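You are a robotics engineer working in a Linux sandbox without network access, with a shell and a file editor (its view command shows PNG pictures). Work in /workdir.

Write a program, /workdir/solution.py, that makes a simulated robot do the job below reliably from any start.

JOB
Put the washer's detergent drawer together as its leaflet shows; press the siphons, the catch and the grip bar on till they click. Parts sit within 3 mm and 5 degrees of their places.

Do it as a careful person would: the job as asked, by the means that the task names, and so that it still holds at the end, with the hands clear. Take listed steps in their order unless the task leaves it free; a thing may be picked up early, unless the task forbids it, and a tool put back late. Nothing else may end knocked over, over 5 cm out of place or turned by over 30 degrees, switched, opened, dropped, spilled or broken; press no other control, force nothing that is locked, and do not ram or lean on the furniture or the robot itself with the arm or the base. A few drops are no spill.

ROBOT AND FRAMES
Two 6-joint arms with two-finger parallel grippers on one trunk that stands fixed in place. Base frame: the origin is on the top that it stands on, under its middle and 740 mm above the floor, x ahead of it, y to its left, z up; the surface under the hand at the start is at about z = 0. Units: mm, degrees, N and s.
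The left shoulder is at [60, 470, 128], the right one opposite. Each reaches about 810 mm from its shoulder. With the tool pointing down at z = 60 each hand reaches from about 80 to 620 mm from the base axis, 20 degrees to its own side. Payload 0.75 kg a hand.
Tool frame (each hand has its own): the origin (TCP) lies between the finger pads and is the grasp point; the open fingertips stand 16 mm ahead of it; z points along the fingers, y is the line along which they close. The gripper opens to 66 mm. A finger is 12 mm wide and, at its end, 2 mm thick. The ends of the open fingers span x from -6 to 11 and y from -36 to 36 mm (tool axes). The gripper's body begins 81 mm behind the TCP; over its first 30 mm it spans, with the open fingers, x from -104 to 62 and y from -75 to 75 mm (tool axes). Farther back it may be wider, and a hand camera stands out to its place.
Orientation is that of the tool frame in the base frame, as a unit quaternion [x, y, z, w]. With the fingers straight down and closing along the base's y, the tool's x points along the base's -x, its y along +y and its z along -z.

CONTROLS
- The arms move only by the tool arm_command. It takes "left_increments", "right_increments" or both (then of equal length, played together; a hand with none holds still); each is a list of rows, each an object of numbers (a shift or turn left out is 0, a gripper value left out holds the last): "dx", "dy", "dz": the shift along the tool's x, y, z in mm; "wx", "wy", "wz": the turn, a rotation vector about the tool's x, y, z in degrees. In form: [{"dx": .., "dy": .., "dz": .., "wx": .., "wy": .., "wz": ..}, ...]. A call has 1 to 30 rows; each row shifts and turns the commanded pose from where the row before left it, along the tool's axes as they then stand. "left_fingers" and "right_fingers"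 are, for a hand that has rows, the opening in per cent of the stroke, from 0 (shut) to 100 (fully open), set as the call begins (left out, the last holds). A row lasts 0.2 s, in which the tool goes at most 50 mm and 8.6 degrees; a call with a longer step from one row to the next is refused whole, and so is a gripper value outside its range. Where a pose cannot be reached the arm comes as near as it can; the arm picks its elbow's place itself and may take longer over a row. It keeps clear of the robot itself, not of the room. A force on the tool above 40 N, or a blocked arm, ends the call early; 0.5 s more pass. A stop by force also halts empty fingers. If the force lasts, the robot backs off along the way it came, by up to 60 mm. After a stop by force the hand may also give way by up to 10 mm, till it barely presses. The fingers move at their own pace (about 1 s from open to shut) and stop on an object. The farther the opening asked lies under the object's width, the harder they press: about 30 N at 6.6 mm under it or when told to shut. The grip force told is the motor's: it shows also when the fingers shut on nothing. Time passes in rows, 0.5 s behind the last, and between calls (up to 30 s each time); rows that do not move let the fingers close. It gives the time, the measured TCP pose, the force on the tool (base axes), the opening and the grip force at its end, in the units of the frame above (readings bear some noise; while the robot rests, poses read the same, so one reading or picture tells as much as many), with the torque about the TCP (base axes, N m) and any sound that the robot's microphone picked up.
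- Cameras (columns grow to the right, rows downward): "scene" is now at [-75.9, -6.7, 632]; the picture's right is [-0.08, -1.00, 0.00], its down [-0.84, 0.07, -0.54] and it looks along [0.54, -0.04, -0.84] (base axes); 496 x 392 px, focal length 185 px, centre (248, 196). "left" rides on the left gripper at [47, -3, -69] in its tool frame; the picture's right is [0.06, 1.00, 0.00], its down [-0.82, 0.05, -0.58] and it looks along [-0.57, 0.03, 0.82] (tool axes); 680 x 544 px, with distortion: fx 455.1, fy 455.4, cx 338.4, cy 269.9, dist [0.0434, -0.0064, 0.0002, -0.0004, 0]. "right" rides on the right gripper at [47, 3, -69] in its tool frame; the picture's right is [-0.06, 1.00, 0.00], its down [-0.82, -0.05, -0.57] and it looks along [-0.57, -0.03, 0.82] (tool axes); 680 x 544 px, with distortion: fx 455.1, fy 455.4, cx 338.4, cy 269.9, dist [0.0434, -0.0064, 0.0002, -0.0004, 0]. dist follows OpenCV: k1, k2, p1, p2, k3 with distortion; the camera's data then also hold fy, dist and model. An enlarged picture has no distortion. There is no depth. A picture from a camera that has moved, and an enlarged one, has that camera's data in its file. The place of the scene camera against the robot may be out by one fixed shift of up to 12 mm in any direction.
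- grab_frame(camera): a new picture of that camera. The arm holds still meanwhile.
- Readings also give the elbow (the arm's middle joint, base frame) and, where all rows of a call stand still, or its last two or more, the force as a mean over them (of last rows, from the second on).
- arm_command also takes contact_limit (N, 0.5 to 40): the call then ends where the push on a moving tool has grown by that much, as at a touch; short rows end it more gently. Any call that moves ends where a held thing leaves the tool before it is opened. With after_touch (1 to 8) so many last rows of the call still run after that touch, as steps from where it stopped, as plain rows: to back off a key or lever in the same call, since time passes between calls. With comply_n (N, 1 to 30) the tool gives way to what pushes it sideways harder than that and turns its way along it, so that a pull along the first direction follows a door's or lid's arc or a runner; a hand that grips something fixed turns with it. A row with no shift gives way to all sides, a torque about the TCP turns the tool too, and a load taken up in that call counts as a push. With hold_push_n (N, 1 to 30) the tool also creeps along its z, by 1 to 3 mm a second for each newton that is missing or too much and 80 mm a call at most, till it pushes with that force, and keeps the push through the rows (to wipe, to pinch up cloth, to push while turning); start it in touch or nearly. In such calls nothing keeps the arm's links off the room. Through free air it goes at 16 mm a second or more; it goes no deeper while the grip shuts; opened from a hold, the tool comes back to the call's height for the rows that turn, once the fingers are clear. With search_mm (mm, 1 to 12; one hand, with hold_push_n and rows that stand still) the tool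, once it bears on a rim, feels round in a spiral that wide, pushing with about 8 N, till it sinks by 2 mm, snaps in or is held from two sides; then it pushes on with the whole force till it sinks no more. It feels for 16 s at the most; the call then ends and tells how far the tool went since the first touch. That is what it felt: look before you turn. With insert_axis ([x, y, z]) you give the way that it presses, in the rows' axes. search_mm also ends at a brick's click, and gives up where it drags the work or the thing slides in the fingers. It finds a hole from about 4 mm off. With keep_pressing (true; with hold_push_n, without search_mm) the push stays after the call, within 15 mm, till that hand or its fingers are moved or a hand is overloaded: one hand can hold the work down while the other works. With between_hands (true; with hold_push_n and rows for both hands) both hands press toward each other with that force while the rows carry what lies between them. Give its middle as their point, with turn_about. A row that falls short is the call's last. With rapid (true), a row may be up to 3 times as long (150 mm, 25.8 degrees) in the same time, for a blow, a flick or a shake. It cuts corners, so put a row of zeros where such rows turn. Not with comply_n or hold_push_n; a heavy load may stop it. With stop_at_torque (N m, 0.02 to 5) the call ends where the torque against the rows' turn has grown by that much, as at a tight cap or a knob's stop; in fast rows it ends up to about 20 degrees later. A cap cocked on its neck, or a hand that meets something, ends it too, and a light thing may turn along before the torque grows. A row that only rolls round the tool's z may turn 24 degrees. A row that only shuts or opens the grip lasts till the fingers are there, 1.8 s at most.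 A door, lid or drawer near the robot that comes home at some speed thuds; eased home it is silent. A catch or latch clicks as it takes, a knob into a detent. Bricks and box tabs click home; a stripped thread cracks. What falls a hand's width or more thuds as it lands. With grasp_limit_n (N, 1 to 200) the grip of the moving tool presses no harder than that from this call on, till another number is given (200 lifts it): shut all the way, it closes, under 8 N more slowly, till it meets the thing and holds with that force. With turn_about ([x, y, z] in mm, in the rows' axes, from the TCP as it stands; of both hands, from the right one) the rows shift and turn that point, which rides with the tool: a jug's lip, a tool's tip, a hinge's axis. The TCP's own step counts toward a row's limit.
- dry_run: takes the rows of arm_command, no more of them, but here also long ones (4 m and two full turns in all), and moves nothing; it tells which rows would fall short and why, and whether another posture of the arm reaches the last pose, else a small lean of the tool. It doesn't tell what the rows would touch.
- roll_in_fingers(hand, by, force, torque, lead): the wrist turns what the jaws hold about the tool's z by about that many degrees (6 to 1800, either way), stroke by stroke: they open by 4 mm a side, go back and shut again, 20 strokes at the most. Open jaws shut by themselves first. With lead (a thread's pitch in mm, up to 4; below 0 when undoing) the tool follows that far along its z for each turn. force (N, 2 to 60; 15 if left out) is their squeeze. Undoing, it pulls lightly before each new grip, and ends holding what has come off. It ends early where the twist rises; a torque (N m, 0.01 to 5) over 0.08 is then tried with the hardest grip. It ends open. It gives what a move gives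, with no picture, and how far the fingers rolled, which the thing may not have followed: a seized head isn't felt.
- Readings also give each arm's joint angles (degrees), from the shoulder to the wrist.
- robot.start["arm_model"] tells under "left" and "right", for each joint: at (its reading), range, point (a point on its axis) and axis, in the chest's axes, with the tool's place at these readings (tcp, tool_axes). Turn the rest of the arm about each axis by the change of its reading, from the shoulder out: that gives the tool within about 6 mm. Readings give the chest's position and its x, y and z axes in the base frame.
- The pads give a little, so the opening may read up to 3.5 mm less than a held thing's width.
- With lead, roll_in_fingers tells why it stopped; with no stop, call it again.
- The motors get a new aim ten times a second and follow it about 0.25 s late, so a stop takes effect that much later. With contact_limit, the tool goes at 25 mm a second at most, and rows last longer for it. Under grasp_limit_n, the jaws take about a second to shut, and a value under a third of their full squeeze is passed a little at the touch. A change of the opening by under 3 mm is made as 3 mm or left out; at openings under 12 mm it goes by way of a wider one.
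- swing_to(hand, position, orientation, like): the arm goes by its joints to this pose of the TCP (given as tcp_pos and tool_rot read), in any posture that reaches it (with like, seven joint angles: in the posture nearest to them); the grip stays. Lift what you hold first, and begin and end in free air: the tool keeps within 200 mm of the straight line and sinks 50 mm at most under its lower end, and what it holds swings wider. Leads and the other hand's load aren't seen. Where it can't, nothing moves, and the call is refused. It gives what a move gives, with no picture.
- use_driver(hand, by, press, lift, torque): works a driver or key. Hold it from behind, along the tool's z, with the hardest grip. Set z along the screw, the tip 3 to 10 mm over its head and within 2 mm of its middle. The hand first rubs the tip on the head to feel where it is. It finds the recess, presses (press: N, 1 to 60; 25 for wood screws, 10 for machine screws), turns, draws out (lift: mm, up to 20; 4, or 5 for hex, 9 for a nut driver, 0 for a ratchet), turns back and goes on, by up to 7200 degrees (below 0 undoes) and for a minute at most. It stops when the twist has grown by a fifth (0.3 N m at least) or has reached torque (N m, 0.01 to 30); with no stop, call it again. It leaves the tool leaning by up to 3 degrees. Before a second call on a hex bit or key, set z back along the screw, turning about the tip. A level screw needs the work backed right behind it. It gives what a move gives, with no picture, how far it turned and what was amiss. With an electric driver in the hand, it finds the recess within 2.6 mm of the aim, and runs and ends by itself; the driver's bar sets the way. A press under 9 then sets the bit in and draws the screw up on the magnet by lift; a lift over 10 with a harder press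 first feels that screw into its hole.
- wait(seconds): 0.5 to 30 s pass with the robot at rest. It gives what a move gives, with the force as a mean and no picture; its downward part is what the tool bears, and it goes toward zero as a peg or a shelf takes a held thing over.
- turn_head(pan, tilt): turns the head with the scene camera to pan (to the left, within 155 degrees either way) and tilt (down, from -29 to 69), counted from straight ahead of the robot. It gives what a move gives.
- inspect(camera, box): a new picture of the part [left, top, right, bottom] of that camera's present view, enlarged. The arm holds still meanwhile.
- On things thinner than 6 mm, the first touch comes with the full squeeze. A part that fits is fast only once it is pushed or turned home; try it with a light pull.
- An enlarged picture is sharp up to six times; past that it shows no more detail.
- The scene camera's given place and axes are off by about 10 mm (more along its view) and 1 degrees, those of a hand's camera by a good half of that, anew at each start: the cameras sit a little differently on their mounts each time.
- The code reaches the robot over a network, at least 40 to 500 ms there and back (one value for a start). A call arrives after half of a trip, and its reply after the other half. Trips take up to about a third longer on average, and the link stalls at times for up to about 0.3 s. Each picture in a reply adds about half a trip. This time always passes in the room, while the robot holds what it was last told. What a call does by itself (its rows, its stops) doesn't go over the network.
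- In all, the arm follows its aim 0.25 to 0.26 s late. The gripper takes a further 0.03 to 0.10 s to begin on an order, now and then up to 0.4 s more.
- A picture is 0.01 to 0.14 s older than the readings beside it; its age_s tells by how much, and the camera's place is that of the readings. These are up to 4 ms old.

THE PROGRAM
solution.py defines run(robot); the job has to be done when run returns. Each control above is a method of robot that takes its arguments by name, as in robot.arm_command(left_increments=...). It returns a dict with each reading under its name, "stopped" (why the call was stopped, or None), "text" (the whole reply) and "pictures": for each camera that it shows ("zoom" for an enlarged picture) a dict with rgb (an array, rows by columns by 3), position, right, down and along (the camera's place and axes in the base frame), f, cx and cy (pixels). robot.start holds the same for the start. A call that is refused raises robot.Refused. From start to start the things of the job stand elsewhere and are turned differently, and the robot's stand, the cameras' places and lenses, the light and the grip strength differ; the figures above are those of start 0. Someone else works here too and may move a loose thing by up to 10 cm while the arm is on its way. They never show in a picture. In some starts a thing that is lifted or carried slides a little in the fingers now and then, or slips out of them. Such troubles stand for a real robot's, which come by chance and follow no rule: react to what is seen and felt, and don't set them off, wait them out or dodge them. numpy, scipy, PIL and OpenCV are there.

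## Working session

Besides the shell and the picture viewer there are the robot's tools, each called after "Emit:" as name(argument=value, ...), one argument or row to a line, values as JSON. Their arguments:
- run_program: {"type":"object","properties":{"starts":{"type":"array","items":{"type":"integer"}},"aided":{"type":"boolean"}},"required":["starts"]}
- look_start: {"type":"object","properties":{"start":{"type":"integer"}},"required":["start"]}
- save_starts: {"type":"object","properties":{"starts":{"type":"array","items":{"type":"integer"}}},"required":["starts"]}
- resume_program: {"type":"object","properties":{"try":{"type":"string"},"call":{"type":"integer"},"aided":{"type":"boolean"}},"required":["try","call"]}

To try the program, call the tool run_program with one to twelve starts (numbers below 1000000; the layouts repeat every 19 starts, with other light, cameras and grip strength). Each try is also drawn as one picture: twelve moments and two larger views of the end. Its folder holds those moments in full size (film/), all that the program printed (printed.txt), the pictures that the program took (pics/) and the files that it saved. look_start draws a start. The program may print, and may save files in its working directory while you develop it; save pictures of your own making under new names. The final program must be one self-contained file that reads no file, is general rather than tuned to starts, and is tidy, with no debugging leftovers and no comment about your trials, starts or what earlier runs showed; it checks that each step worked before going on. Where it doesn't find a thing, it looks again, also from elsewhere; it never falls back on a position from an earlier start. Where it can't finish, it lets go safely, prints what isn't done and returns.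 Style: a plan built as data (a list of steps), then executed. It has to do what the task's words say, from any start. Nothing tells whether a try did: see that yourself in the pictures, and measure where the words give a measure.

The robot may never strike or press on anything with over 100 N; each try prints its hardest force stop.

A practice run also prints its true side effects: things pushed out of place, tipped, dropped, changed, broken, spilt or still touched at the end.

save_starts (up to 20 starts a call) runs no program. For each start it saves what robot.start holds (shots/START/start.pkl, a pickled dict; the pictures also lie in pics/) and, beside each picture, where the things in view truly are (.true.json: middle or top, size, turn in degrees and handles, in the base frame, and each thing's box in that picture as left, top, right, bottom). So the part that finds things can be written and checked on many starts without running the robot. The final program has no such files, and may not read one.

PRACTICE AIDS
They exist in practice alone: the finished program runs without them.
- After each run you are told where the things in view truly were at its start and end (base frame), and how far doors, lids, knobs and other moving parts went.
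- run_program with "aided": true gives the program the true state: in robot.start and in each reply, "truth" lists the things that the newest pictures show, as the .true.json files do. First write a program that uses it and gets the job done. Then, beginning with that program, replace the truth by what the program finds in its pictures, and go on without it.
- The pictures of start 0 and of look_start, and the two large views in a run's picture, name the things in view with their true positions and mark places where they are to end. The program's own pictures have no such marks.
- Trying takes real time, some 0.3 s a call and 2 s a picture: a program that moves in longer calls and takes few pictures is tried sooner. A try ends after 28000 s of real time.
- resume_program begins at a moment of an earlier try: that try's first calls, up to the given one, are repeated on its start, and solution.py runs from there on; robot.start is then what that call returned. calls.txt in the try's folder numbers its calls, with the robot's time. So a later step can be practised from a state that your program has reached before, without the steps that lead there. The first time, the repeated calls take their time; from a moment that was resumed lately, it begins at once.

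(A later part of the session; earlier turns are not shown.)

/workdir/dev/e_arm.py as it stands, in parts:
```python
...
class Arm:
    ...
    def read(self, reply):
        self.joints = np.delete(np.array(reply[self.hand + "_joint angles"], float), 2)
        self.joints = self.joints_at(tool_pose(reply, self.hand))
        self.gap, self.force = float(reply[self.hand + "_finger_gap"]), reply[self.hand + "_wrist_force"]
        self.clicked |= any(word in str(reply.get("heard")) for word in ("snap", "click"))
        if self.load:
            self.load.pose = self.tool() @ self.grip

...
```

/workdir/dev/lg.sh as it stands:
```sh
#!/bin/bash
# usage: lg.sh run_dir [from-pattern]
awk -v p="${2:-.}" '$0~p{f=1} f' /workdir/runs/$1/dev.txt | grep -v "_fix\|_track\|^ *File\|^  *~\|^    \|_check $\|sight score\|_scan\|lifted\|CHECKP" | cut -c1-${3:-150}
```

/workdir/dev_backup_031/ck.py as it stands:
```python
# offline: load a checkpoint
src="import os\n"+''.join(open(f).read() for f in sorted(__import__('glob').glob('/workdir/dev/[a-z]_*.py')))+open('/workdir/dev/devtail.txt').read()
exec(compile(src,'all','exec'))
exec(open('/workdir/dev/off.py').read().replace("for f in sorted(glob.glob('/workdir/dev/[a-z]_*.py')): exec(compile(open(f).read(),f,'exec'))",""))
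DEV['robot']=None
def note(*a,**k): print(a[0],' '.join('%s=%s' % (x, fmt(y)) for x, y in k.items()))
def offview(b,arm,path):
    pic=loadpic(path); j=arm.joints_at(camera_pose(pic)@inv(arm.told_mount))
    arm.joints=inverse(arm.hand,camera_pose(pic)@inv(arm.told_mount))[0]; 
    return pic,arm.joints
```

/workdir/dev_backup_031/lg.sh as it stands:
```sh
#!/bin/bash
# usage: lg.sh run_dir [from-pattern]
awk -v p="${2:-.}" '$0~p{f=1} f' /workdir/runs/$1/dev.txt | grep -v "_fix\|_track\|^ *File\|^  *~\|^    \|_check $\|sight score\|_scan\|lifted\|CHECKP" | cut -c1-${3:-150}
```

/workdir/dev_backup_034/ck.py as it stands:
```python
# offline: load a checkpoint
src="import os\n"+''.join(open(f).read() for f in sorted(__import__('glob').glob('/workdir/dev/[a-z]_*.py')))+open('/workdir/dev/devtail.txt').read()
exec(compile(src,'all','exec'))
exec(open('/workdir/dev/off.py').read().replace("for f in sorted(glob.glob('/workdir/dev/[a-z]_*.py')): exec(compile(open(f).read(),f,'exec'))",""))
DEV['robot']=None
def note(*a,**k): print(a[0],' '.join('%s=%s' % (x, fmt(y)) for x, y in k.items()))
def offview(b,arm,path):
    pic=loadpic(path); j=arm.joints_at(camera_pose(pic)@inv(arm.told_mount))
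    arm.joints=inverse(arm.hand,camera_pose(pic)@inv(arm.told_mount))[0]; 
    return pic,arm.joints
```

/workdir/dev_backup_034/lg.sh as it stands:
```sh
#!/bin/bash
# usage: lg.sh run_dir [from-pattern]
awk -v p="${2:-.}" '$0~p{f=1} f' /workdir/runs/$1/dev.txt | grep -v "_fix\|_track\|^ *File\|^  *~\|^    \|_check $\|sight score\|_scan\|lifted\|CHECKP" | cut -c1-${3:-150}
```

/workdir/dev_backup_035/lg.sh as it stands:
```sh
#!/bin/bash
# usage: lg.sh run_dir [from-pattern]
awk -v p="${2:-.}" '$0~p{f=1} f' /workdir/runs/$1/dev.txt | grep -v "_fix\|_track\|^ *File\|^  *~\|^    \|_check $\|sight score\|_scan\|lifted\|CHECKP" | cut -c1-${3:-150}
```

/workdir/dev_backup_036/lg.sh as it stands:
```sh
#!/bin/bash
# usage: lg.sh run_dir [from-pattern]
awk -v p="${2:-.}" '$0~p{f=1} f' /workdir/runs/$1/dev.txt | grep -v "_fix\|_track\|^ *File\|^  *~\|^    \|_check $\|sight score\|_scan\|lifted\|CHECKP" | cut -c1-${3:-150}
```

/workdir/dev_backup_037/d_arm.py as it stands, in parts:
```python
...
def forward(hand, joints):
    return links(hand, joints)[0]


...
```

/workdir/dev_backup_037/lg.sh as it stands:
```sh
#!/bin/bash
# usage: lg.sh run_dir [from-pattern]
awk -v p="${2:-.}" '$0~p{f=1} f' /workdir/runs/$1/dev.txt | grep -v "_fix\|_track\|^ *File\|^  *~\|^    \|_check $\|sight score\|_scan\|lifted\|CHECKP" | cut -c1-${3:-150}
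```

```bash
cd /workdir && for a in "83 short.divider" "84 liquid.flap" "86 bleach.cup" "88 bleach.cup" "90 bleach.cup" "86 front.panel" "91 front.panel" "92 front.panel" "81 long.divider"; do set -- $a; echo "== $a"; dev/lg.sh 038_start$1 "STEP $2" 150 | grep -E "  at|retry|plan|STEP" | awk '/STEP/{n++} n<2' | head -17 | cut -c1-130; done
```

```text
== 83 short.divider
[133 292s] STEP short divider
[137 304s] plan part=short divider hand=left final=True leans=(39.90 40.00) width=3 joints=[76.8 41.3 65.9 -42.3 69.8 -85.8]
[151 338s]   at miss=[-1.50 -0.46 -63.4 -1.48 -0.93 -63.2] pressed=7.40 force=1.80
[155 342s]   at miss=[1.41 1.52 -52.3 1.40 1.64 -52.4] pressed=-1.98 force=1.80
[158 349s]   at miss=[-1.26 -2.10 -45.7 -1.25 -2.22 -45.7] pressed=-5.25 force=0.90
[161 356s]   at miss=[-0.26 0.40 -46.3 -0.27 0.48 -46.3] pressed=-1.01 force=2.50
[164 363s]   at miss=[0.98 0.89 -47.2 0.98 0.95 -47.3] pressed=0.87 force=0.20
[167 370s]   at miss=[-1.14 0.27 -47.3 -1.15 0.36 -47.5] pressed=2.36 force=-0.40
[170 377s]   at miss=[0.20 1.28 -48.5 0.20 1.32 -48.4] pressed=4.86 force=-0.50
[170 377s] retry 
[173 379s]   at miss=[0.17 1.43 -58.8 0.17 1.45 -58.5] pressed=-15.70 force=-5.40
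[177 382s]   at miss=[0.16 0.01 -50.0 0.13 0.60 -50.0] pressed=2.14 force=2.20
[180 389s]   at miss=[0.24 -1.05 -46.4 0.25 -1.08 -46.2] pressed=1.91 force=1.30
[183 396s]   at miss=[-0.25 1.00 -47.1 -0.24 0.80 -47.2] pressed=6.43 force=2.30
[186 403s]   at miss=[0.29 0.10 -46.6 0.30 -0.04 -46.6] pressed=7.09 force=1.80
[189 410s]   at miss=[0.62 1.28 -45.5 0.61 1.38 -45.5] pressed=7.10 force=2.20
[192 417s]   at miss=[-0.82 -0.17 -43.1 -0.83 0.04 -43.2] pressed=7.86 force=1.00
== 84 liquid.flap
[91 227s] STEP liquid flap
[95 241s] plan part=liquid flap hand=left final=True leans=(0.09 0.00) width=3 joints=[60.0 30.6 75.1 0.07 74.1 -117.6]
[111 283s]   at miss=[-0.22 0.24 -65.7 -0.19 -0.22 -65.5] pressed=1.96 force=1.10
[115 288s]   at miss=[-0.07 -0.25 -52.0 -0.07 -0.33 -52.0] pressed=-1.55 force=2.30
[118 295s]   at miss=[1.24 -0.05 -48.3 1.24 0.01 -48.2] pressed=-1.56 force=2.40
[121 302s]   at miss=[0.49 -0.45 -48.3 0.48 -0.34 -48.3] pressed=1.73 force=-0.20
[124 309s]   at miss=[0.70 0.95 -48.5 0.70 1.00 -48.8] pressed=2.92 force=-1.40
[127 316s]   at miss=[0.23 -0.46 -49.1 0.23 -0.34 -49.2] pressed=5.01 force=-1.30
[130 324s]   at miss=[-0.67 0.51 -48.7 -0.67 0.62 -48.8] pressed=5.81 force=1.00
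[130 324s] retry 
[133 326s]   at miss=[-0.55 -0.30 -61.0 -0.55 -0.15 -61.1] pressed=-11.94 force=-4.10
[137 330s]   at miss=[0.62 0.06 -51.7 0.61 0.27 -51.8] pressed=2.69 force=-0.70
[140 338s]   at miss=[0.28 -0.89 -49.7 0.29 -1.03 -49.4] pressed=3.80 force=0.10
[143 345s]   at miss=[0.51 0.17 -48.7 0.51 0.10 -48.6] pressed=6.60 force=2.90
[146 352s]   at miss=[-0.32 0.73 -47.0 -0.32 0.65 -47.2] pressed=8.40 force=3.30
[149 359s]   at miss=[0.31 -0.37 -44.7 0.31 -0.35 -44.8] pressed=9.58 force=0.40
[152 366s]   at miss=[0.29 0.55 -43.0 0.29 0.54 -43.2] pressed=11.77 force=1.30
== 86 bleach.cup
[233 555s] STEP bleach cup
[238 571s] plan part=bleach cup hand=right final=True leans=(29.96 30.00) width=3 joints=[58.1 33.6 75.9 -27.4 57.5 -106.0]
[254 618s]   at miss=[1.49 -1.40 -63.4 2.03 -1.89 -64.2] pressed=4.30 force=0.80
[258 623s]   at miss=[1.56 -0.43 -48.8 1.24 -0.15 -49.4] pressed=-6.80 force=1.70
[261 630s]   at miss=[-1.49 0.17 -48.1 -1.45 0.14 -47.6] pressed=-4.63 force=-2.30
[264 638s]   at miss=[0.31 1.55 -45.9 0.44 1.43 -45.8] pressed=-3.26 force=-0.50
[267 645s]   at miss=[-0.35 -1.22 -47.7 -0.42 -1.16 -46.7] pressed=1.18 force=1.00
[270 653s]   at miss=[1.13 0.58 -47.2 1.13 0.58 -47.1] pressed=2.43 force=-2.40
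[273 660s]   at miss=[0.10 -0.97 -48.6 -0.06 -0.83 -48.1] pressed=4.71 force=1.00
[276 668s]   at miss=[0.16 1.08 -47.3 0.22 1.03 -47.3] pressed=4.88 force=-1.00
[276 668s] retry 
[279 671s]   at miss=[0.96 2.20 -56.9 1.11 2.06 -57.4] pressed=-16.87 force=-6.30
[283 676s]   at miss=[-0.04 -0.02 -53.9 -0.14 0.07 -53.3] pressed=11.55 force=3.50
[286 683s]   at miss=[0.54 0.69 -46.2 0.63 0.61 -46.4] pressed=7.92 force=0.90
[289 690s]   at miss=[-0.03 -0.71 -43.8 -0.13 -0.62 -43.9] pressed=9.18 force=2.70
[292 696s]   at miss=[0.86 -0.78 -17.2 0.38 -0.35 -17.0] pressed=11.57 force=3.20
[295 704s]   at miss=[-0.24 1.53 -11.5 -0.00 1.32 -11.7] pressed=9.24 force=1.90
== 88 bleach.cup
[249 585s] STEP bleach cup
[254 600s] plan part=bleach cup hand=right final=True leans=(29.83 30.01) width=3 joints=[59.8 34.0 75.6 -31.2 57.1 -113.8]
[272 650s]   at miss=[1.27 -0.16 -62.5 1.95 -0.79 -63.4] pressed=9.80 force=3.00
[276 655s]   at miss=[-0.29 0.44 -52.5 -0.06 0.23 -52.6] pressed=1.31 force=1.20
[279 662s]   at miss=[0.67 1.52 -47.2 0.68 1.50 -47.5] pressed=-0.28 force=-1.00
[282 670s]   at miss=[0.59 -0.60 -47.4 0.57 -0.59 -47.0] pressed=2.99 force=-0.50
[285 677s]   at miss=[-0.41 -0.24 -46.9 -0.35 -0.30 -46.7] pressed=3.77 force=2.70
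[288 684s]   at miss=[0.16 -0.15 -46.4 -0.02 0.01 -46.2] pressed=4.61 force=1.80
[291 692s]   at miss=[1.01 0.82 -46.1 1.08 0.76 -46.1] pressed=5.47 force=0.90
[291 692s] retry 
[294 695s]   at miss=[1.58 1.76 -60.3 1.65 1.69 -60.7] pressed=-13.68 force=-6.90
[298 700s]   at miss=[0.26 -0.17 -52.6 0.23 -0.15 -52.3] pressed=10.71 force=4.00
[301 707s]   at miss=[0.98 2.00 -44.6 1.01 1.95 -45.7] pressed=7.18 force=-1.20
[304 714s]   at miss=[0.04 0.14 -41.3 0.07 0.11 -41.4] pressed=6.99 force=2.10
[307 720s]   at miss=[-0.34 -1.48 -19.5 -0.30 -1.52 -19.0] pressed=10.59 force=3.40
[310 727s]   at miss=[1.15 1.89 -10.3 1.28 1.76 -11.4] pressed=6.03 force=-1.20
[313 734s]   at miss=[-0.68 -1.00 -9.7 -0.69 -0.99 -8.9] pressed=7.93 force=3.00
== 90 bleach.cup
[234 517s] STEP bleach cup
[239 532s] plan part=bleach cup hand=right final=True leans=(29.76 30.00) width=3 joints=[58.0 34.4 74.2 -28.3 58.4 -109.5]
[254 572s]   at miss=[-3.73 -0.25 -62.6 -3.40 -0.54 -63.0] pressed=7.33 force=3.30
[258 576s]   at miss=[1.54 0.30 -47.5 1.46 0.37 -48.2] pressed=-9.03 force=0.80
[261 583s]   at miss=[-1.18 1.52 -48.3 -1.02 1.38 -48.2] pressed=-5.01 force=-2.80
[264 590s]   at miss=[-0.93 0.41 -49.0 -0.79 0.29 -48.4] pressed=-3.33 force=-0.90
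[267 597s]   at miss=[0.50 -0.17 -49.3 0.65 -0.30 -48.9] pressed=-2.24 force=1.10
[270 604s]   at miss=[0.29 1.95 -49.9 0.37 1.87 -50.0] pressed=-0.05 force=-1.50
[270 604s] retry 
[273 606s]   at miss=[0.10 2.03 -59.8 0.03 2.09 -60.5] pressed=-13.75 force=-6.40
[277 610s]   at miss=[0.29 0.12 -53.3 0.31 0.10 -53.3] pressed=11.47 force=3.40
[280 617s]   at miss=[-1.00 1.69 -47.6 -0.61 1.35 -47.8] pressed=9.63 force=2.40
[283 624s]   at miss=[0.31 -0.79 -43.7 0.32 -0.80 -43.7] pressed=9.01 force=-0.30
[286 629s]   at miss=[-0.06 -2.40 -18.9 -0.13 -2.33 -18.7] pressed=12.57 force=3.70
[289 636s]   at miss=[0.10 1.94 -11.5 0.49 1.58 -11.6] pressed=8.73 force=2.20
[292 643s]   at miss=[-0.27 -0.53 -8.4 -0.25 -0.55 -8.1] pressed=9.09 force=3.30
[295 646s]   at miss=[-0.50 -0.56 -1.55 -0.52 -0.55 -1.78] pressed=11.60 force=3.40
== 86 front.panel
[483 1161s] STEP front panel
[488 1175s] plan part=front panel hand=left final=True leans=(10.04 9.99) width=14 joints=[48.9 20.7 90.2 -10.8 62.3 53.8]
[504 1217s]   at miss=[-1.29 1.60 -66.3 -0.95 -0.75 -66.0] pressed=7.39 force=0.90
[508 1222s]   at miss=[-0.25 -0.02 -55.4 -0.34 0.63 -55.4] pressed=-2.45 force=1.00
[511 1230s]   at miss=[0.93 0.20 -53.1 0.92 0.26 -52.9] pressed=-1.22 force=0.20
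[514 1239s]   at miss=[0.75 -0.89 -52.6 0.81 -1.36 -52.5] pressed=1.75 force=-0.40
[517 1247s]   at miss=[0.77 1.47 -52.6 0.74 1.72 -53.1] pressed=3.15 force=-2.60
[520 1255s]   at miss=[-0.15 0.99 -52.3 -0.15 0.94 -53.0] pressed=4.13 force=-2.10
[523 1263s]   at miss=[0.61 -0.39 -52.1 0.65 -0.67 -52.3] pressed=4.85 force=-1.00
[523 1263s] retry 
[526 1266s]   at miss=[2.20 -0.65 -65.7 2.22 -0.76 -64.5] pressed=-11.68 force=-7.10
[530 1270s]   at miss=[1.27 0.31 -58.3 1.27 0.29 -57.8] pressed=10.05 force=2.80
[533 1277s]   at miss=[-0.48 0.11 -54.6 -0.40 -0.47 -54.5] pressed=9.92 force=2.00
[536 1285s]   at miss=[-0.14 -0.37 -51.1 -0.13 -0.43 -51.3] pressed=9.79 force=2.70
[539 1292s]   at miss=[0.36 -0.47 -47.3 0.37 -0.57 -47.0] pressed=9.30 force=-0.40
[542 1299s]   at miss=[0.38 -0.04 -1.23 0.47 -0.72 -1.40] pressed=11.64 force=3.50
[545 1302s]   at miss=[0.73 0.05 -0.44 0.83 -0.67 -0.01] pressed=12.78 force=7.60
== 91 front.panel
[459 1125s] STEP front panel
[464 1142s] plan part=front panel hand=left final=False leans=(39.39 62.00) width=6 joints=[57.9 43.8 71.9 49.0 102.4 -124.3]
[494 1237s] plan part=front panel hand=left final=True leans=(9.95 9.99) width=14 joints=[48.9 20.2 91.2 -10.6 61.5 56.6]
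[512 1286s]   at miss=[-1.14 0.75 -69.3 -0.97 -0.49 -69.8] pressed=5.89 force=0.20
[516 1292s]   at miss=[-0.15 0.34 -55.7 -0.12 0.16 -55.3] pressed=-4.52 force=1.40
[519 1300s]   at miss=[0.31 0.53 -52.1 0.34 0.31 -52.1] pressed=-4.53 force=-2.70
[522 1308s]   at miss=[0.68 1.12 -51.4 0.84 0.04 -52.3] pressed=-1.28 force=0.40
[525 1315s]   at miss=[0.19 0.23 -52.5 0.14 0.62 -53.4] pressed=0.91 force=-3.00
[528 1323s]   at miss=[-0.11 -0.72 -53.5 -0.12 -0.62 -53.8] pressed=2.91 force=-0.50
[531 1331s]   at miss=[0.81 0.22 -54.6 0.79 0.32 -54.9] pressed=5.12 force=-1.90
[531 1331s] retry 
[534 1334s]   at miss=[0.86 0.60 -64.5 0.85 0.69 -64.3] pressed=-12.59 force=-5.00
[538 1340s]   at miss=[0.78 -0.07 -55.8 0.77 -0.01 -55.9] pressed=9.27 force=1.20
[541 1348s]   at miss=[0.86 0.85 -51.4 0.91 0.49 -51.1] pressed=7.98 force=3.10
[544 1356s]   at miss=[-0.09 0.59 -48.2 -0.02 0.14 -47.9] pressed=8.57 force=2.70
[547 1364s]   at miss=[0.59 0.30 -44.7 0.64 -0.05 -44.3] pressed=8.27 force=-0.90
[550 1370s]   at miss=[0.53 -0.03 -1.80 0.52 -0.01 -2.26] pressed=10.94 force=2.90
== 92 front.panel
[440 977s] STEP front panel
[446 994s] plan part=front panel hand=left final=True leans=(10.01 9.99) width=14 joints=[52.6 26.9 80.2 -9.9 65.6 52.6]
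[461 1026s]   at miss=[-1.50 -1.02 -65.5 -1.43 -1.62 -65.4] pressed=6.90 force=1.50
[465 1030s]   at miss=[-0.14 0.73 -52.5 -0.01 -0.32 -52.3] pressed=-7.94 force=0.20
[468 1039s]   at miss=[1.56 0.71 -52.3 1.55 0.78 -52.0] pressed=-4.84 force=-1.50
[471 1048s]   at miss=[-0.07 0.88 -51.5 0.00 0.35 -52.8] pressed=-3.70 force=-1.80
[474 1057s]   at miss=[0.96 -0.10 -52.9 0.98 -0.31 -53.3] pressed=-1.39 force=0.00
[477 1065s]   at miss=[0.07 -0.42 -54.8 0.03 -0.12 -54.7] pressed=1.51 force=-0.30
[477 1065s] retry 
[480 1070s]   at miss=[-0.10 -1.06 -65.8 -0.06 -1.43 -65.6] pressed=-11.27 force=-5.30
[484 1073s]   at miss=[-0.14 0.15 -57.9 -0.08 -0.38 -58.2] pressed=10.06 force=2.70
[487 1080s]   at miss=[0.95 -0.51 -54.2 0.87 0.11 -54.1] pressed=9.37 force=-0.60
[490 1089s]   at miss=[0.47 -0.48 -50.2 0.42 -0.07 -49.9] pressed=9.08 force=2.70
[493 1098s]   at miss=[-0.19 0.46 -46.6 -0.12 -0.18 -47.0] pressed=8.87 force=-1.10
[496 1106s]   at miss=[-0.15 0.45 -1.58 -0.06 -0.27 -1.88] pressed=11.53 force=3.00
[499 1109s]   at miss=[0.68 0.07 -0.46 0.71 -0.15 0.15] pressed=12.55 force=12.00
== 81 long.divider
[43 111s] STEP long divider
[47 121s] plan part=long divider hand=left final=True leans=(19.97 20.00) width=3 joints=[49.7 36.3 70.2 18.9 55.0 -42.9]
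[63 157s]   at miss=[-1.72 0.18 -58.3 0.73 0.11 -55.3] pressed=4.04 force=1.70
[67 161s]   at miss=[-0.87 0.13 -51.1 -0.58 0.12 -52.1] pressed=-1.26 force=2.70
[70 168s]   at miss=[2.83 0.29 -44.8 2.04 0.33 -45.6] pressed=-4.13 force=1.20
[73 175s]   at miss=[-1.79 0.45 -45.7 -0.40 0.41 -44.4] pressed=-0.96 force=1.50
[76 182s]   at miss=[1.49 -0.36 -43.5 1.15 -0.34 -42.0] pressed=-2.07 force=0.00
[79 189s]   at miss=[0.22 -0.72 -42.2 -0.03 -0.71 -42.9] pressed=1.40 force=0.10
[82 196s]   at miss=[0.42 0.42 -43.3 -0.03 0.44 -42.4] pressed=2.91 force=0.20
[85 203s]   at miss=[0.94 0.20 -42.5 0.60 0.21 -42.4] pressed=3.57 force=0.10
[88 210s]   at miss=[0.17 0.37 -42.6 0.62 0.36 -42.1] pressed=4.64 force=-0.50
[88 210s] retry 
[91 212s]   at miss=[1.41 0.22 -56.6 3.29 0.16 -58.1] pressed=-17.00 force=-6.60
[95 216s]   at miss=[0.69 0.33 -51.4 1.34 0.31 -51.7] pressed=5.31 force=2.70
[98 223s]   at miss=[0.96 -0.48 -48.3 -0.13 -0.44 -48.3] pressed=5.44 force=2.20
[101 230s]   at miss=[-0.83 0.50 -46.9 0.00 0.47 -45.5] pressed=6.87 force=2.30
[104 237s]   at miss=[0.69 0.19 -43.3 0.19 0.21 -43.0] pressed=7.41 force=3.10
```

```bash
cd /workdir && cat > /tmp/z.py <<'E'
import sys
exec(open('/workdir/dev/ck.py').read())
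for run,c0,c1,h in [a.split(':') for a in sys.argv[1:]]:
    L=pickle.load(open(f'/workdir/runs/038_start{run}/log.pkl','rb')); k=h=='right'; print(run)
    for e,n in zip(L,L[1:]):
        if int(c0)<=e[0]<=int(c1) and h+'_increments' in e[2]:
            r=e[3]; aim,lag=n[4][k]; j=np.delete(r[h+'_joint angles'],2)
            print(e[0],len(e[2][h+'_increments']),'z %.1f'%r[h+'_tcp_pos'][2],'aimz %.1f'%forward(h,aim)[2,3],'j',j[[1,2,4]],'aim-j',(aim-j)[[1,2,4]],'lag',lag[[1,2,4]],'F',r[h+'_wrist_force'][2])
E
python3 /tmp/z.py 92:455:490:left 90:248:285:right 84:105:140:left
```

```text
92
455 11 z 233.2 aimz 242.0 j [16.2 69.3 79.3] aim-j [-0.7  -0.53  0.01] lag [-1.35 -0.31 -0.02] F -5.9
456 7 z 165.8 aimz 170.2 j [23.9 69.3 79.1] aim-j [-0.44 -0.09 -0.06] lag [-1.3  -0.31  0.  ] F 2.2
457 4 z 153.1 aimz 157.2 j [24.1 71.5 77. ] aim-j [-0.46 -0.09 -0.12] lag [-1.28 -0.33 -0.01] F 2.7
462 3 z 145.9 aimz 168.3 j [24.3 72.6 76.1] aim-j [-2.81  0.24 -0.54] lag [-1.45 -0.25 -0.15] F -1.9
463 5 z 137.5 aimz 160.8 j [24.2 74.3 73.9] aim-j [-2.65 -0.09  0.03] lag [-1.54 -0.3  -0.06] F 0.2
466 28 z 137.1 aimz 157.3 j [24.  74.7 73.5] aim-j [-2.39  0.09 -0.24] lag [-1.54 -0.3  -0.06] F -1.5
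469 28 z 137.1 aimz 156.2 j [23.8 75.  73. ] aim-j [-2.08 -0.15  0.1 ] lag [-1.54 -0.3  -0.06] F -1.8
472 28 z 138.2 aimz 154.9 j [23.7 75.  73.2] aim-j [-1.78 -0.28  0.05] lag [-1.54 -0.3  -0.06] F 0.0
475 28 z 139.9 aimz 153.7 j [23.6 74.8 73.4] aim-j [-1.43 -0.26 -0.13] lag [-1.54 -0.3  -0.06] F -0.3
478 6 z 151.0 aimz 177.7 j [23.5 72.7 75.9] aim-j [-2.84 -0.28 -0.26] lag [-1.54 -0.3  -0.06] F -5.3
481 3 z 148.6 aimz 162.8 j [23.5 73.3 75.1] aim-j [-1.66 -0.02 -0.07] lag [-1.53 -0.35  0.01] F 1.3
482 6 z 143.5 aimz 148.1 j [23.5 74.3 74. ] aim-j [-0.68  0.2  -0.38] lag [-1.45 -0.33 -0.01] F 2.7
485 28 z 139.3 aimz 144.6 j [23.7 74.8 73.4] aim-j [-0.67  0.03 -0.22] lag [-1.45 -0.33 -0.01] F -0.6
488 28 z 135.5 aimz 141.1 j [23.9 75.2 72.8] aim-j [-0.66 -0.03 -0.17] lag [-1.45 -0.33 -0.01] F 2.7
90
248 9 z 106.2 aimz 124.3 j [ -1.2 120.7  50. ] aim-j [-2.71 -0.37  0.27] lag [-1.5  -0.11  0.18] F -7.7
249 16 z 296.7 aimz 307.0 j [14.9 65.7 69.6] aim-j [-0.75 -0.67  0.07] lag [-1.48 -0.18  0.09] F -3.1
250 10 z 148.5 aimz 155.6 j [30.8 65.3 69.3] aim-j [-0.64 -0.29  0.01] lag [-1.45 -0.12  0.06] F 0.9
251 4 z 135.6 aimz 140.5 j [31.3 66.9 67.6] aim-j [-0.8   0.4  -0.12] lag [-1.48 -0.07  0.02] F 4.7
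255 4 z 121.6 aimz 150.9 j [31.3 69.3 65.7] aim-j [-3.21  0.12  0.21] lag [-1.68 -0.17  0.12] F 0.7
256 4 z 117.8 aimz 145.2 j [31.2 70.1 64.8] aim-j [-2.98  0.29 -0.06] lag [-1.79 -0.16  0.11] F 0.8
259 28 z 118.2 aimz 141.6 j [31.1 70.5 64.3] aim-j [-2.77  0.53 -0.44] lag [-1.79 -0.16  0.11] F -2.8
262 28 z 118.7 aimz 140.4 j [30.9 70.8 63.9] aim-j [-2.43  0.21 -0.12] lag [-1.79 -0.16  0.11] F -0.9
265 28 z 118.7 aimz 139.4 j [30.8 70.8 64. ] aim-j [-2.14  0.02 -0.06] lag [-1.79 -0.16  0.11] F 1.1
268 28 z 119.8 aimz 138.3 j [30.8 70.6 64.5] aim-j [-1.93  0.04 -0.46] lag [-1.79 -0.16  0.11] F -1.5
271 6 z 130.1 aimz 162.2 j [30.7 68.7 66.7] aim-j [-3.25 -0.23  0.21] lag [-1.79 -0.16  0.11] F -6.4
274 3 z 131.0 aimz 147.7 j [30.7 68.6 66.4] aim-j [-1.98  0.4  -0.27] lag [-1.79 -0.07  0.04] F -1.7
275 7 z 123.4 aimz 129.3 j [30.8 69.8 65. ] aim-j [-0.82  0.5  -0.21] lag [-1.73 -0.03 -0.  ] F 3.4
278 28 z 118.1 aimz 125.8 j [31.3 70.1 64.8] aim-j [-1.09  0.5  -0.42] lag [-1.73 -0.03 -0.  ] F 2.4
281 28 z 113.9 aimz 122.3 j [31.5 70.6 64. ] aim-j [-1.2   0.51 -0.42] lag [-1.73 -0.03 -0.  ] F -0.3
284 18 z 88.6 aimz 93.4 j [32.8 73.3 59.9] aim-j [-1.05  0.98 -0.52] lag [-1.73 -0.03 -0.  ] F 3.7
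84
105 26 z 216.1 aimz 223.2 j [20.4 64.6 87.2] aim-j [-0.75 -0.09  0.  ] lag [-1.22 -0.01 -0.01] F -5.1
106 6 z 149.5 aimz 152.2 j [28.2 64.7 87. ] aim-j [-0.72  0.55 -0.19] lag [-1.28  0.02 -0.01] F 3.4
107 4 z 139.9 aimz 147.6 j [28.2 66.5 85.1] aim-j [-1.31  0.6  -0.26] lag [-1.27  0.04 -0.05] F 2.6
112 4 z 133.5 aimz 148.5 j [28.2 67.7 84.1] aim-j [-2.38  0.98 -0.77] lag [-1.38  0.24 -0.29] F 1.8
113 7 z 125.1 aimz 137.1 j [28.2 69.3 82.2] aim-j [-1.93  0.83 -0.59] lag [-1.41  0.3  -0.35] F 2.3
116 28 z 121.6 aimz 133.7 j [28.2 70.2 81.3] aim-j [-1.72  0.25 -0.15] lag [-1.41  0.3  -0.35] F 2.4
119 28 z 121.4 aimz 130.2 j [28.1 70.2 81.3] aim-j [-1.26  0.33 -0.43] lag [-1.41  0.3  -0.35] F -0.2
122 28 z 121.4 aimz 129.0 j [28.2 70.1 81.2] aim-j [-1.04  0.14 -0.17] lag [-1.41  0.3  -0.35] F -1.4
125 28 z 122.3 aimz 127.8 j [28.2 69.9 81.6] aim-j [-0.77  0.11 -0.29] lag [-1.41  0.3  -0.35] F -1.3
128 28 z 121.9 aimz 126.6 j [28.4 69.7 81.5] aim-j [-0.76  0.19 -0.18] lag [-1.41  0.3  -0.35] F 1.0
131 6 z 134.3 aimz 156.8 j [28.4 67.4 84.3] aim-j [-2.82  0.11 -0.34] lag [-1.41  0.3  -0.35] F -4.1
134 3 z 132.8 aimz 149.1 j [28.3 67.7 84.1] aim-j [-2.49  0.89 -0.74] lag [-1.46  0.37 -0.44] F 1.8
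135 7 z 124.9 aimz 132.8 j [28.3 69.3 82.2] aim-j [-1.39  0.62 -0.42] lag [-1.44  0.35 -0.4 ] F -0.7
138 28 z 122.5 aimz 129.3 j [28.3 69.7 81.9] aim-j [-1.22  0.6  -0.64] lag [-1.44  0.35 -0.4 ] F 0.1
```

```bash
cd /workdir && ls && wc -l dev/[a-z]_*.py && cat dev/a_geom.py dev/b_models.py
```

```text
dev
dev_backup_031
dev_backup_034
dev_backup_035
dev_backup_036
dev_backup_037
pics
runs
shots
solution.py
start0
tt.py
   279 dev/a_geom.py
    82 dev/b_models.py
   374 dev/c_vision.py
   114 dev/d_arm.py
   270 dev/e_arm.py
   248 dev/f_parts.py
   409 dev/g_bench.py
   150 dev/h_grasp.py
   350 dev/i_hands.py
   102 dev/j_plan.py
  2378 total
"""Puts the washer's detergent drawer together, in the order of its leaflet.

Every part has a small model made of boxes and cylinders. The hand cameras fit these models to the
edges in their pictures; one hand carries a part while the other watches it from the side, and the
part is steered into its place on the drawer body by what both cameras measure.
Units are mm, degrees and N. Poses are 4 x 4 matrices.
"""
import itertools
from contextlib import suppress
from dataclasses import dataclass, field
from functools import cache, cached_property

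import cv2
import numpy as np
from scipy.spatial import ConvexHull
from scipy.spatial.distance import cdist
from scipy.spatial.transform import Rotation

# ---------------------------------------------------------------- poses

X, Y, UP = np.eye(3)


def rot(vector):
    return cv2.Rodrigues(np.radians(np.asarray(vector, float)))[0]


def rot_x(angle):
    return rot([angle, 0, 0])


def rot_y(angle):
    return rot([0, angle, 0])


def rot_z(angle):
    return rot([0, 0, angle])


def rotvec(pose):
    return np.degrees(Rotation.from_matrix(pose[:3, :3]).as_rotvec())


def frame(point=(0, 0, 0), axes=None):
    pose = np.eye(4)
    pose[:3, 3] = point
    if axes is not None:
        pose[:3, :3] = axes
    return pose


def inv(pose):
    return frame(-pose[:3, :3].T @ pose[:3, 3], pose[:3, :3].T)


def apply(pose, points):
    return np.asarray(points, float) @ pose[:3, :3].T + pose[:3, 3]


def unit(vector):
    vector = np.asarray(vector, float)
    return vector / (np.linalg.norm(vector, axis=-1, keepdims=True) + 1e-12)


def norm(vector):
    return float(np.linalg.norm(vector))


def shifted(pose, shift):
    return frame(shift) @ pose


def nudged(pose, twist, pivot=None):
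    """The pose shifted by twist[:3] and turned by twist[3:] about a pivot (its origin if none)."""
    pivot = pose[:3, 3] if pivot is None else pivot
    turn = rot(twist[3:])
    return frame(turn @ (pose[:3, 3] - pivot) + pivot + twist[:3], turn @ pose[:3, :3])


def twist_between(start, end, pivot=None):
    """The twist with which `nudged` takes start to end."""
    pivot = start[:3, 3] if pivot is None else pivot
    motion = end @ inv(start)
    return np.r_[apply(motion, pivot) - pivot, rotvec(motion)]


def carried(pivot, point):
    """The matrix that takes a small twist about a pivot to the same motion about another point."""
    return np.block([[np.eye(3), np.radians(np.cross(np.eye(3), point - pivot)).T], [np.zeros((3, 3)), np.eye(3)]])


def blend(start, end, share):
    return nudged(start, share * twist_between(start, end))


def angle_between(first, second):
    return float(np.degrees(np.arccos(np.clip(unit(first) @ unit(second), -1, 1))))


# ---------------------------------------------------------------- shapes

# An edge with a wider bevel than this shows only where it lies on the outline.
SHARP = 1.2


def box(x, y, z, bevel=0.0):
    """A box between the given (low, high) pairs; a single number is a width about zero."""
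    spans = [(-s / 2, s / 2) if np.isscalar(s) else (min(s), max(s)) for s in (x, y, z)]
    return [s[0] for s in spans] + [s[1] for s in spans] + [bevel]


def rod(radius, z, x=0.0, y=0.0, chamfer=0.0):
    """An upright cylinder, with a chamfer round its top."""
    return [x, y, radius, z[0], z[1], chamfer]


def ring(radius, z, x=0.0, y=0.0, spacing=0.8):
    """Points and tangents of a level circle."""
    angles = np.linspace(0, 2 * np.pi, 4 * int(2 + np.pi * radius / spacing / 2), endpoint=False)
    out = np.stack([np.cos(angles), np.sin(angles), 0 * angles], 1)
    return out * radius + [x, y, z], np.cross(UP, out)


def line(start, end):
    """Points and tangents of a straight edge."""
    shares = spread(0, 1, 1 / norm(end - start))
    return start + shares[:, None] * (end - start), np.tile(unit(end - start), (len(shares), 1))


def outline(x, y, z):
    """The edges of a level rectangle."""
    corners = np.array([[x[0], y[0], z], [x[1], y[0], z], [x[1], y[1], z], [x[0], y[1], z]], float)
    return [line(start, end) for start, end in zip(corners, np.roll(corners, -1, 0))]


def spread(low, high, spacing):
    count = max(1, int(round((high - low) / spacing)))
    return low + (np.arange(count) + 0.5) * (high - low) / count


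class Shape:
    """A union of boxes and upright cylinders, with the edges that a camera can see on it."""

    def __init__(self, boxes=(), rods=(), marks=(), spacing=1.0):
        self.boxes = np.array(boxes, float).reshape(-1, 7)
        self.rods = np.array(rods, float).reshape(-1, 6)
        self.marks = marks
        self.spacing = spacing
        corners = [np.array(list(itertools.product(*zip(b[:3], b[3:6])))) for b in self.boxes]
        corners += [np.concatenate([ring(r, z, x, y, r / 2)[0] for z in (low, high)])
                    for x, y, r, low, high, _ in self.rods]
        self.splits = np.cumsum([len(hull) for hull in corners])[:-1]
        self.corners = np.concatenate(corners)
        self.low, self.high = self.corners.min(0), self.corners.max(0)
        self.middle = (self.low + self.high) / 2
        self.radius = norm(self.high - self.middle)
        self.bounds = self if len(corners) == 1 else Shape([[*self.low, *self.high, 0]])
        self.creases = None

    def distance(self, points):
        """Signed distance of points from the surface."""
        best = np.full(len(points), np.inf)
        if len(self.boxes):
            over = np.maximum(self.boxes[:, :3] - points[:, None], points[:, None] - self.boxes[:, 3:6])
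            outside = np.sqrt((np.maximum(over, 0) ** 2).sum(2))
            best = (outside + np.minimum(over.max(2), 0)).min(1)
        for x, y, radius, low, high, _ in self.rods:
            side = np.hypot(points[:, 0] - x, points[:, 1] - y) - radius
            end = np.maximum(low - points[:, 2], points[:, 2] - high)
            gap = np.hypot(np.maximum(side, 0), np.maximum(end, 0)) + np.minimum(np.maximum(side, end), 0)
            best = np.minimum(best, gap)
        return best

    def hides(self, points, eye, margin=-0.05):
        """Which points are hidden from the eye by this shape, grown by a margin."""
        rays = (points - eye).astype(np.float32)
        rays[np.abs(rays) < 1e-6] = 1e-6
        hidden = np.zeros(len(points), bool)
        if len(self.boxes):
            enter, leave = np.float32(0), np.float32(1)
            for axis in range(3):
                step = 1 / rays[:, axis]
                low = np.outer((self.boxes[:, axis] - margin - eye[axis]).astype(np.float32), step)
                high = np.outer((self.boxes[:, axis + 3] + margin - eye[axis]).astype(np.float32), step)
                enter = np.maximum(enter, np.minimum(low, high))
                leave = np.minimum(leave, np.maximum(low, high))
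            hidden |= (enter < leave).any(0)
        rays = rays.astype(float)
        for x, y, radius, low, high, chamfer in self.rods:
            offset = eye[:2] - [x, y]
            square, along = (rays[:, :2] ** 2).sum(1), rays[:, :2] @ offset
            root = np.sqrt(np.maximum(along ** 2 - square * (offset @ offset - (radius + margin) ** 2), 0))
            ends = np.outer([low - margin - eye[2], high - chamfer + margin - eye[2]], 1 / rays[:, 2])
            enter = np.maximum(np.maximum((-along - root) / square, ends.min(0)), 0)
            hidden |= enter < np.minimum(np.minimum((-along + root) / square, ends.max(0)), 1)
        return hidden

    def raw_creases(self):
        """Rows of point, tangent, the two face normals and the bevel, along all edges of the solids."""
        rows = []

        def add(points, tangents, first, second, bevel):
            parts = [np.broadcast_to(part, points.shape) for part in (points, tangents, first, second)]
            rows.append(np.concatenate(parts + [np.full((len(points), 1), bevel)], 1))

        axes = np.eye(3)
        for b in self.boxes:
            for axis, one, two in itertools.product(range(3), (0, 1), (0, 1)):
                i, j = (axis + 1) % 3, (axis + 2) % 3
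                steps = spread(b[axis] + b[6], b[axis + 3] - b[6], self.spacing)
                points = np.outer(steps, axes[axis]) + axes[i] * b[i + 3 * one] + axes[j] * b[j + 3 * two]
                add(points, axes[axis], axes[i] * (2 * one - 1), axes[j] * (2 * two - 1), b[6])
        for x, y, radius, low, high, chamfer in self.rods:
            for size, height, side in ((radius, low, -1), (radius - chamfer, high, 1)):
                points, tangents = ring(size, height, x, y)
                out = np.cross(tangents, UP)
                add(points, tangents, unit(out + UP) if chamfer and side > 0 else out, side * UP, 0)
        return np.concatenate(rows)

    def free_creases(self, rows):
        """Which of these lie on an outer edge of the whole shape."""
        points, first, second = rows[:, :3], rows[:, 6:9], rows[:, 9:12]
        probes = (first + second, first - second, second - first)
        free = np.all([self.distance(points + 0.1 * probe) > 0 for probe in probes], 0)
        return free | (np.abs((first * second).sum(1)) > 0.5)

    def edges(self, eye):
        """Points, tangents and outward normals (zero off the outline) of the edges that face the eye."""
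        if self.creases is None:
            rows = self.raw_creases()
            self.creases = rows[self.free_creases(rows)]
        points, tangents, first, second = np.split(self.creases[:, :12], 4, 1)
        sight = unit(eye - points)
        facing = np.stack([(first * sight).sum(1), (second * sight).sum(1)])
        rim = facing.min(0) < 0.03
        out = unit(np.cross(tangents, sight))
        out *= np.sign((out * (first + second)).sum(1))[:, None]
        rounding = np.where(rim[:, None], out, unit(first + second)) - first - second
        keep = (facing.max(0) > 0) & (rim | (self.creases[:, 12] < SHARP))
        found = [(points[keep], (rounding * self.creases[:, 12:])[keep], tangents[keep], (out * rim[:, None])[keep])]
        for x, y, radius, low, high, chamfer in self.rods:
            offset = eye[:2] - [x, y]
            if norm(offset) > 1.5 * radius:
                heights = np.outer(spread(low, high - chamfer, 0.8), UP)
                for side in (-1, 1):
                    angle = np.arctan2(offset[1], offset[0]) + side * np.arccos(radius / norm(offset))
                    out = np.array([np.cos(angle), np.sin(angle), 0]) + 0 * heights
                    found.append((heights + [x, y, 0] + radius * out, 0 * out, UP + 0 * out, out))
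        found += [(points, 0 * points, tangents, 0 * points) for points, tangents in self.marks]
        return [np.concatenate(part) for part in zip(*found)]

    @cache
    def skin(self, spacing):
        """Points spread over the surface."""
        points = []
        for b in self.boxes:
            steps = [np.linspace(b[i], b[i + 3], 2 + int((b[i + 3] - b[i]) / spacing)) for i in range(3)]
            grid = np.stack(np.meshgrid(*steps), -1).reshape(-1, 3)
            points.append(grid[((grid == b[:3]) | (grid == b[3:6])).any(1)])
        for x, y, radius, low, high, _ in self.rods:
            heights = np.linspace(low, high, 2 + int((high - low) / spacing))
            points += [ring(radius, z, x, y, spacing)[0] for z in heights]
        return np.concatenate(points)


class Screen:
    """A convex piece of the robot, in a camera's frame, that hides what lies behind it."""

    def __init__(self, corners, margin):
        planes = np.unique(ConvexHull(corners).equations.round(5), axis=0)
        self.normals, self.limits = planes[:, :3], margin - planes[:, 3]

    def hides(self, points):
        rates = points @ self.normals.T
        shares = self.limits / np.where(np.abs(rates) < 1e-9, 1e-9, rates)
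        enter = np.where(rates < 0, shares, 0).max(1, initial=0)
        return enter < np.where(rates >= 0, shares, 1).min(1, initial=1)


# ---------------------------------------------------------------- the parts
# A part's z points up and its x and y lie along the body's once it is fitted.

SIGNS = (-1, 1)
BOARD_TOP, MAT_TOP = 9.0, 11.0
BOARD_X, BOARD_Y = (-178, 158), (-400, 420)
MAT_X, MAT_Y = (-85, 85), (-150, 175)
GROUND = Shape([box(x, y, (-100, top)) for x, y, top in (
    (3000, 3000, 0), (BOARD_X, BOARD_Y, BOARD_TOP), (MAT_X, MAT_Y, MAT_TOP))])
RACKS = {"long divider": (-134.5, 0), "liquid flap": (-70, 310), "short divider": (-130, 310)}


def body_shape():
    """The drawer body: x across it, y along it toward the front panel, z up from its underside."""
    boxes = [box(132, 260, (0.5, 4), 0.6)]
    for side in SIGNS:
        boxes += [box((62.9 * side, 66 * side), 260, (4, 52), 0.6),
                  box(125.8, (126.9 * side, 130 * side), (4, 52), 0.6),
                  box((38 * side, 42 * side), (130, 134), (0.5, 50), 0.9),
                  box((38 * side, 47.9 * side), (134, 137), (0.5, 50), 0.9)]
        boxes += [box((5 + 1.95 * way, 5 + 5.05 * way), (120.7 * side, 126.9 * side), (4, 48), 0.9) for way in SIGNS]
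        boxes += [box((-62.9, -56.7), (y + 1.95 * side, y + 5.05 * side), (4, 48), 0.9) for y in (-45, 45)]
    boxes += [box((14, 56), (y - 1.5, y + 1.5), (4, 16), 0.9) for y in (110, 26, 20, -44)]
    boxes += [box((28, 42), (-97, -73), (4, 36), 0.9), box((32, 38), (-93, -77), (36, 48), 0.9)]
    strokes = [edge for y in (-84.8, -3.2, 3.2) for edge in outline((-37.5, -22), (y - 1.6, y + 1.6), 4.2)]
    return Shape(boxes, marks=strokes)


def board_shape():
    """The board with its mat, racks and pegs, from the table's top under the middle of the drawer."""
    boxes = [box(BOARD_X, BOARD_Y, (0, BOARD_TOP), 1.0), box(MAT_X, MAT_Y, (BOARD_TOP, MAT_TOP), 0.3)]
    for side, end in itertools.product(SIGNS, SIGNS):
        for (x, y), half in zip(RACKS.values(), (95, 20, 20)):
            boxes.append(box((x + 2 * side, x + 10 * side), (y + end * half - 5, y + end * half + 5), (9, 23), 0.8))
    boxes += [box((45, 75), (241.5 + 8 * side, 241.5 + 16 * side), (9, 21), 0.8) for side in SIGNS]
    return Shape(boxes, [rod(4.4, (9, 23), x, -325, 1.0) for x in (-5, 85)], spacing=2.0)


def leaflet_shape():
    return Shape([box((0, 40), 420, (0, 306))], spacing=3.0)


def long_divider_shape():
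    ribs = [box((-7.6, -1.5), (y + 1.95 * side, y + 5.05 * side), (0, 44), 0.9) for y in (-45, 45) for side in SIGNS]
    return Shape([box(3, 253, (0, 48), 0.6)] + ribs)


def plate_shape():
    return Shape([box(65.1, 3, (0, 48), 0.6), box(24, 3, (48, 62), 0.6)], spacing=0.7)


def cup_shape(length):
    boxes, half = [box(54, length, (0, 3), 0.6)], length / 2
    for side in SIGNS:
        end = ((half - 3) * side, half * side)
        boxes += [box((24 * side, 27 * side), length, (3, 42), 0.6), box(48, end, (3, 42), 0.6),
                  box(24, end, (42, 60), 0.6)]
    return Shape(boxes, [rod(8, (3, 6)), rod(5, (6, 38), chamfer=0.9)])


def siphon_shape():
    return Shape(rods=[rod(8.5, (0, 32)), rod(14, (32, 35)), rod(8, (35, 53), chamfer=1.6)],
                 marks=[ring(5.3, -0.01)], spacing=0.8)


def catch_shape():
    return Shape([box(13, 23, (0, 13), 0.7), box(18, 32, (13, 24.3), 0.7)],
                 marks=outline((-3.7, 3.7), (-8.5, 8.5), -0.01), spacing=0.5)


def panel_shape():
    boxes = [box(152, 14, (0, 66), 2.5)]
    for side in SIGNS:
        boxes += [box((48.5 * side, 52 * side), (-11, -7), (0, 50), 0.6),
                  box((42.5 * side, 52 * side), (-14, -11), (0, 50), 0.6)]
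    return Shape(boxes, [rod(3, (66, 74), 30 * side, 0, 1.0) for side in SIGNS])


def bar_shape():
    marks = outline((-45.01, 45.01), (-8.01, 8.01), 9.2) + [ring(3.4, -0.01, 30 * side) for side in SIGNS]
    return Shape([box(90, 16, (0, 9), 0.1), box(90, 16, (9, 15), 1.6)], marks=marks, spacing=0.7)
```

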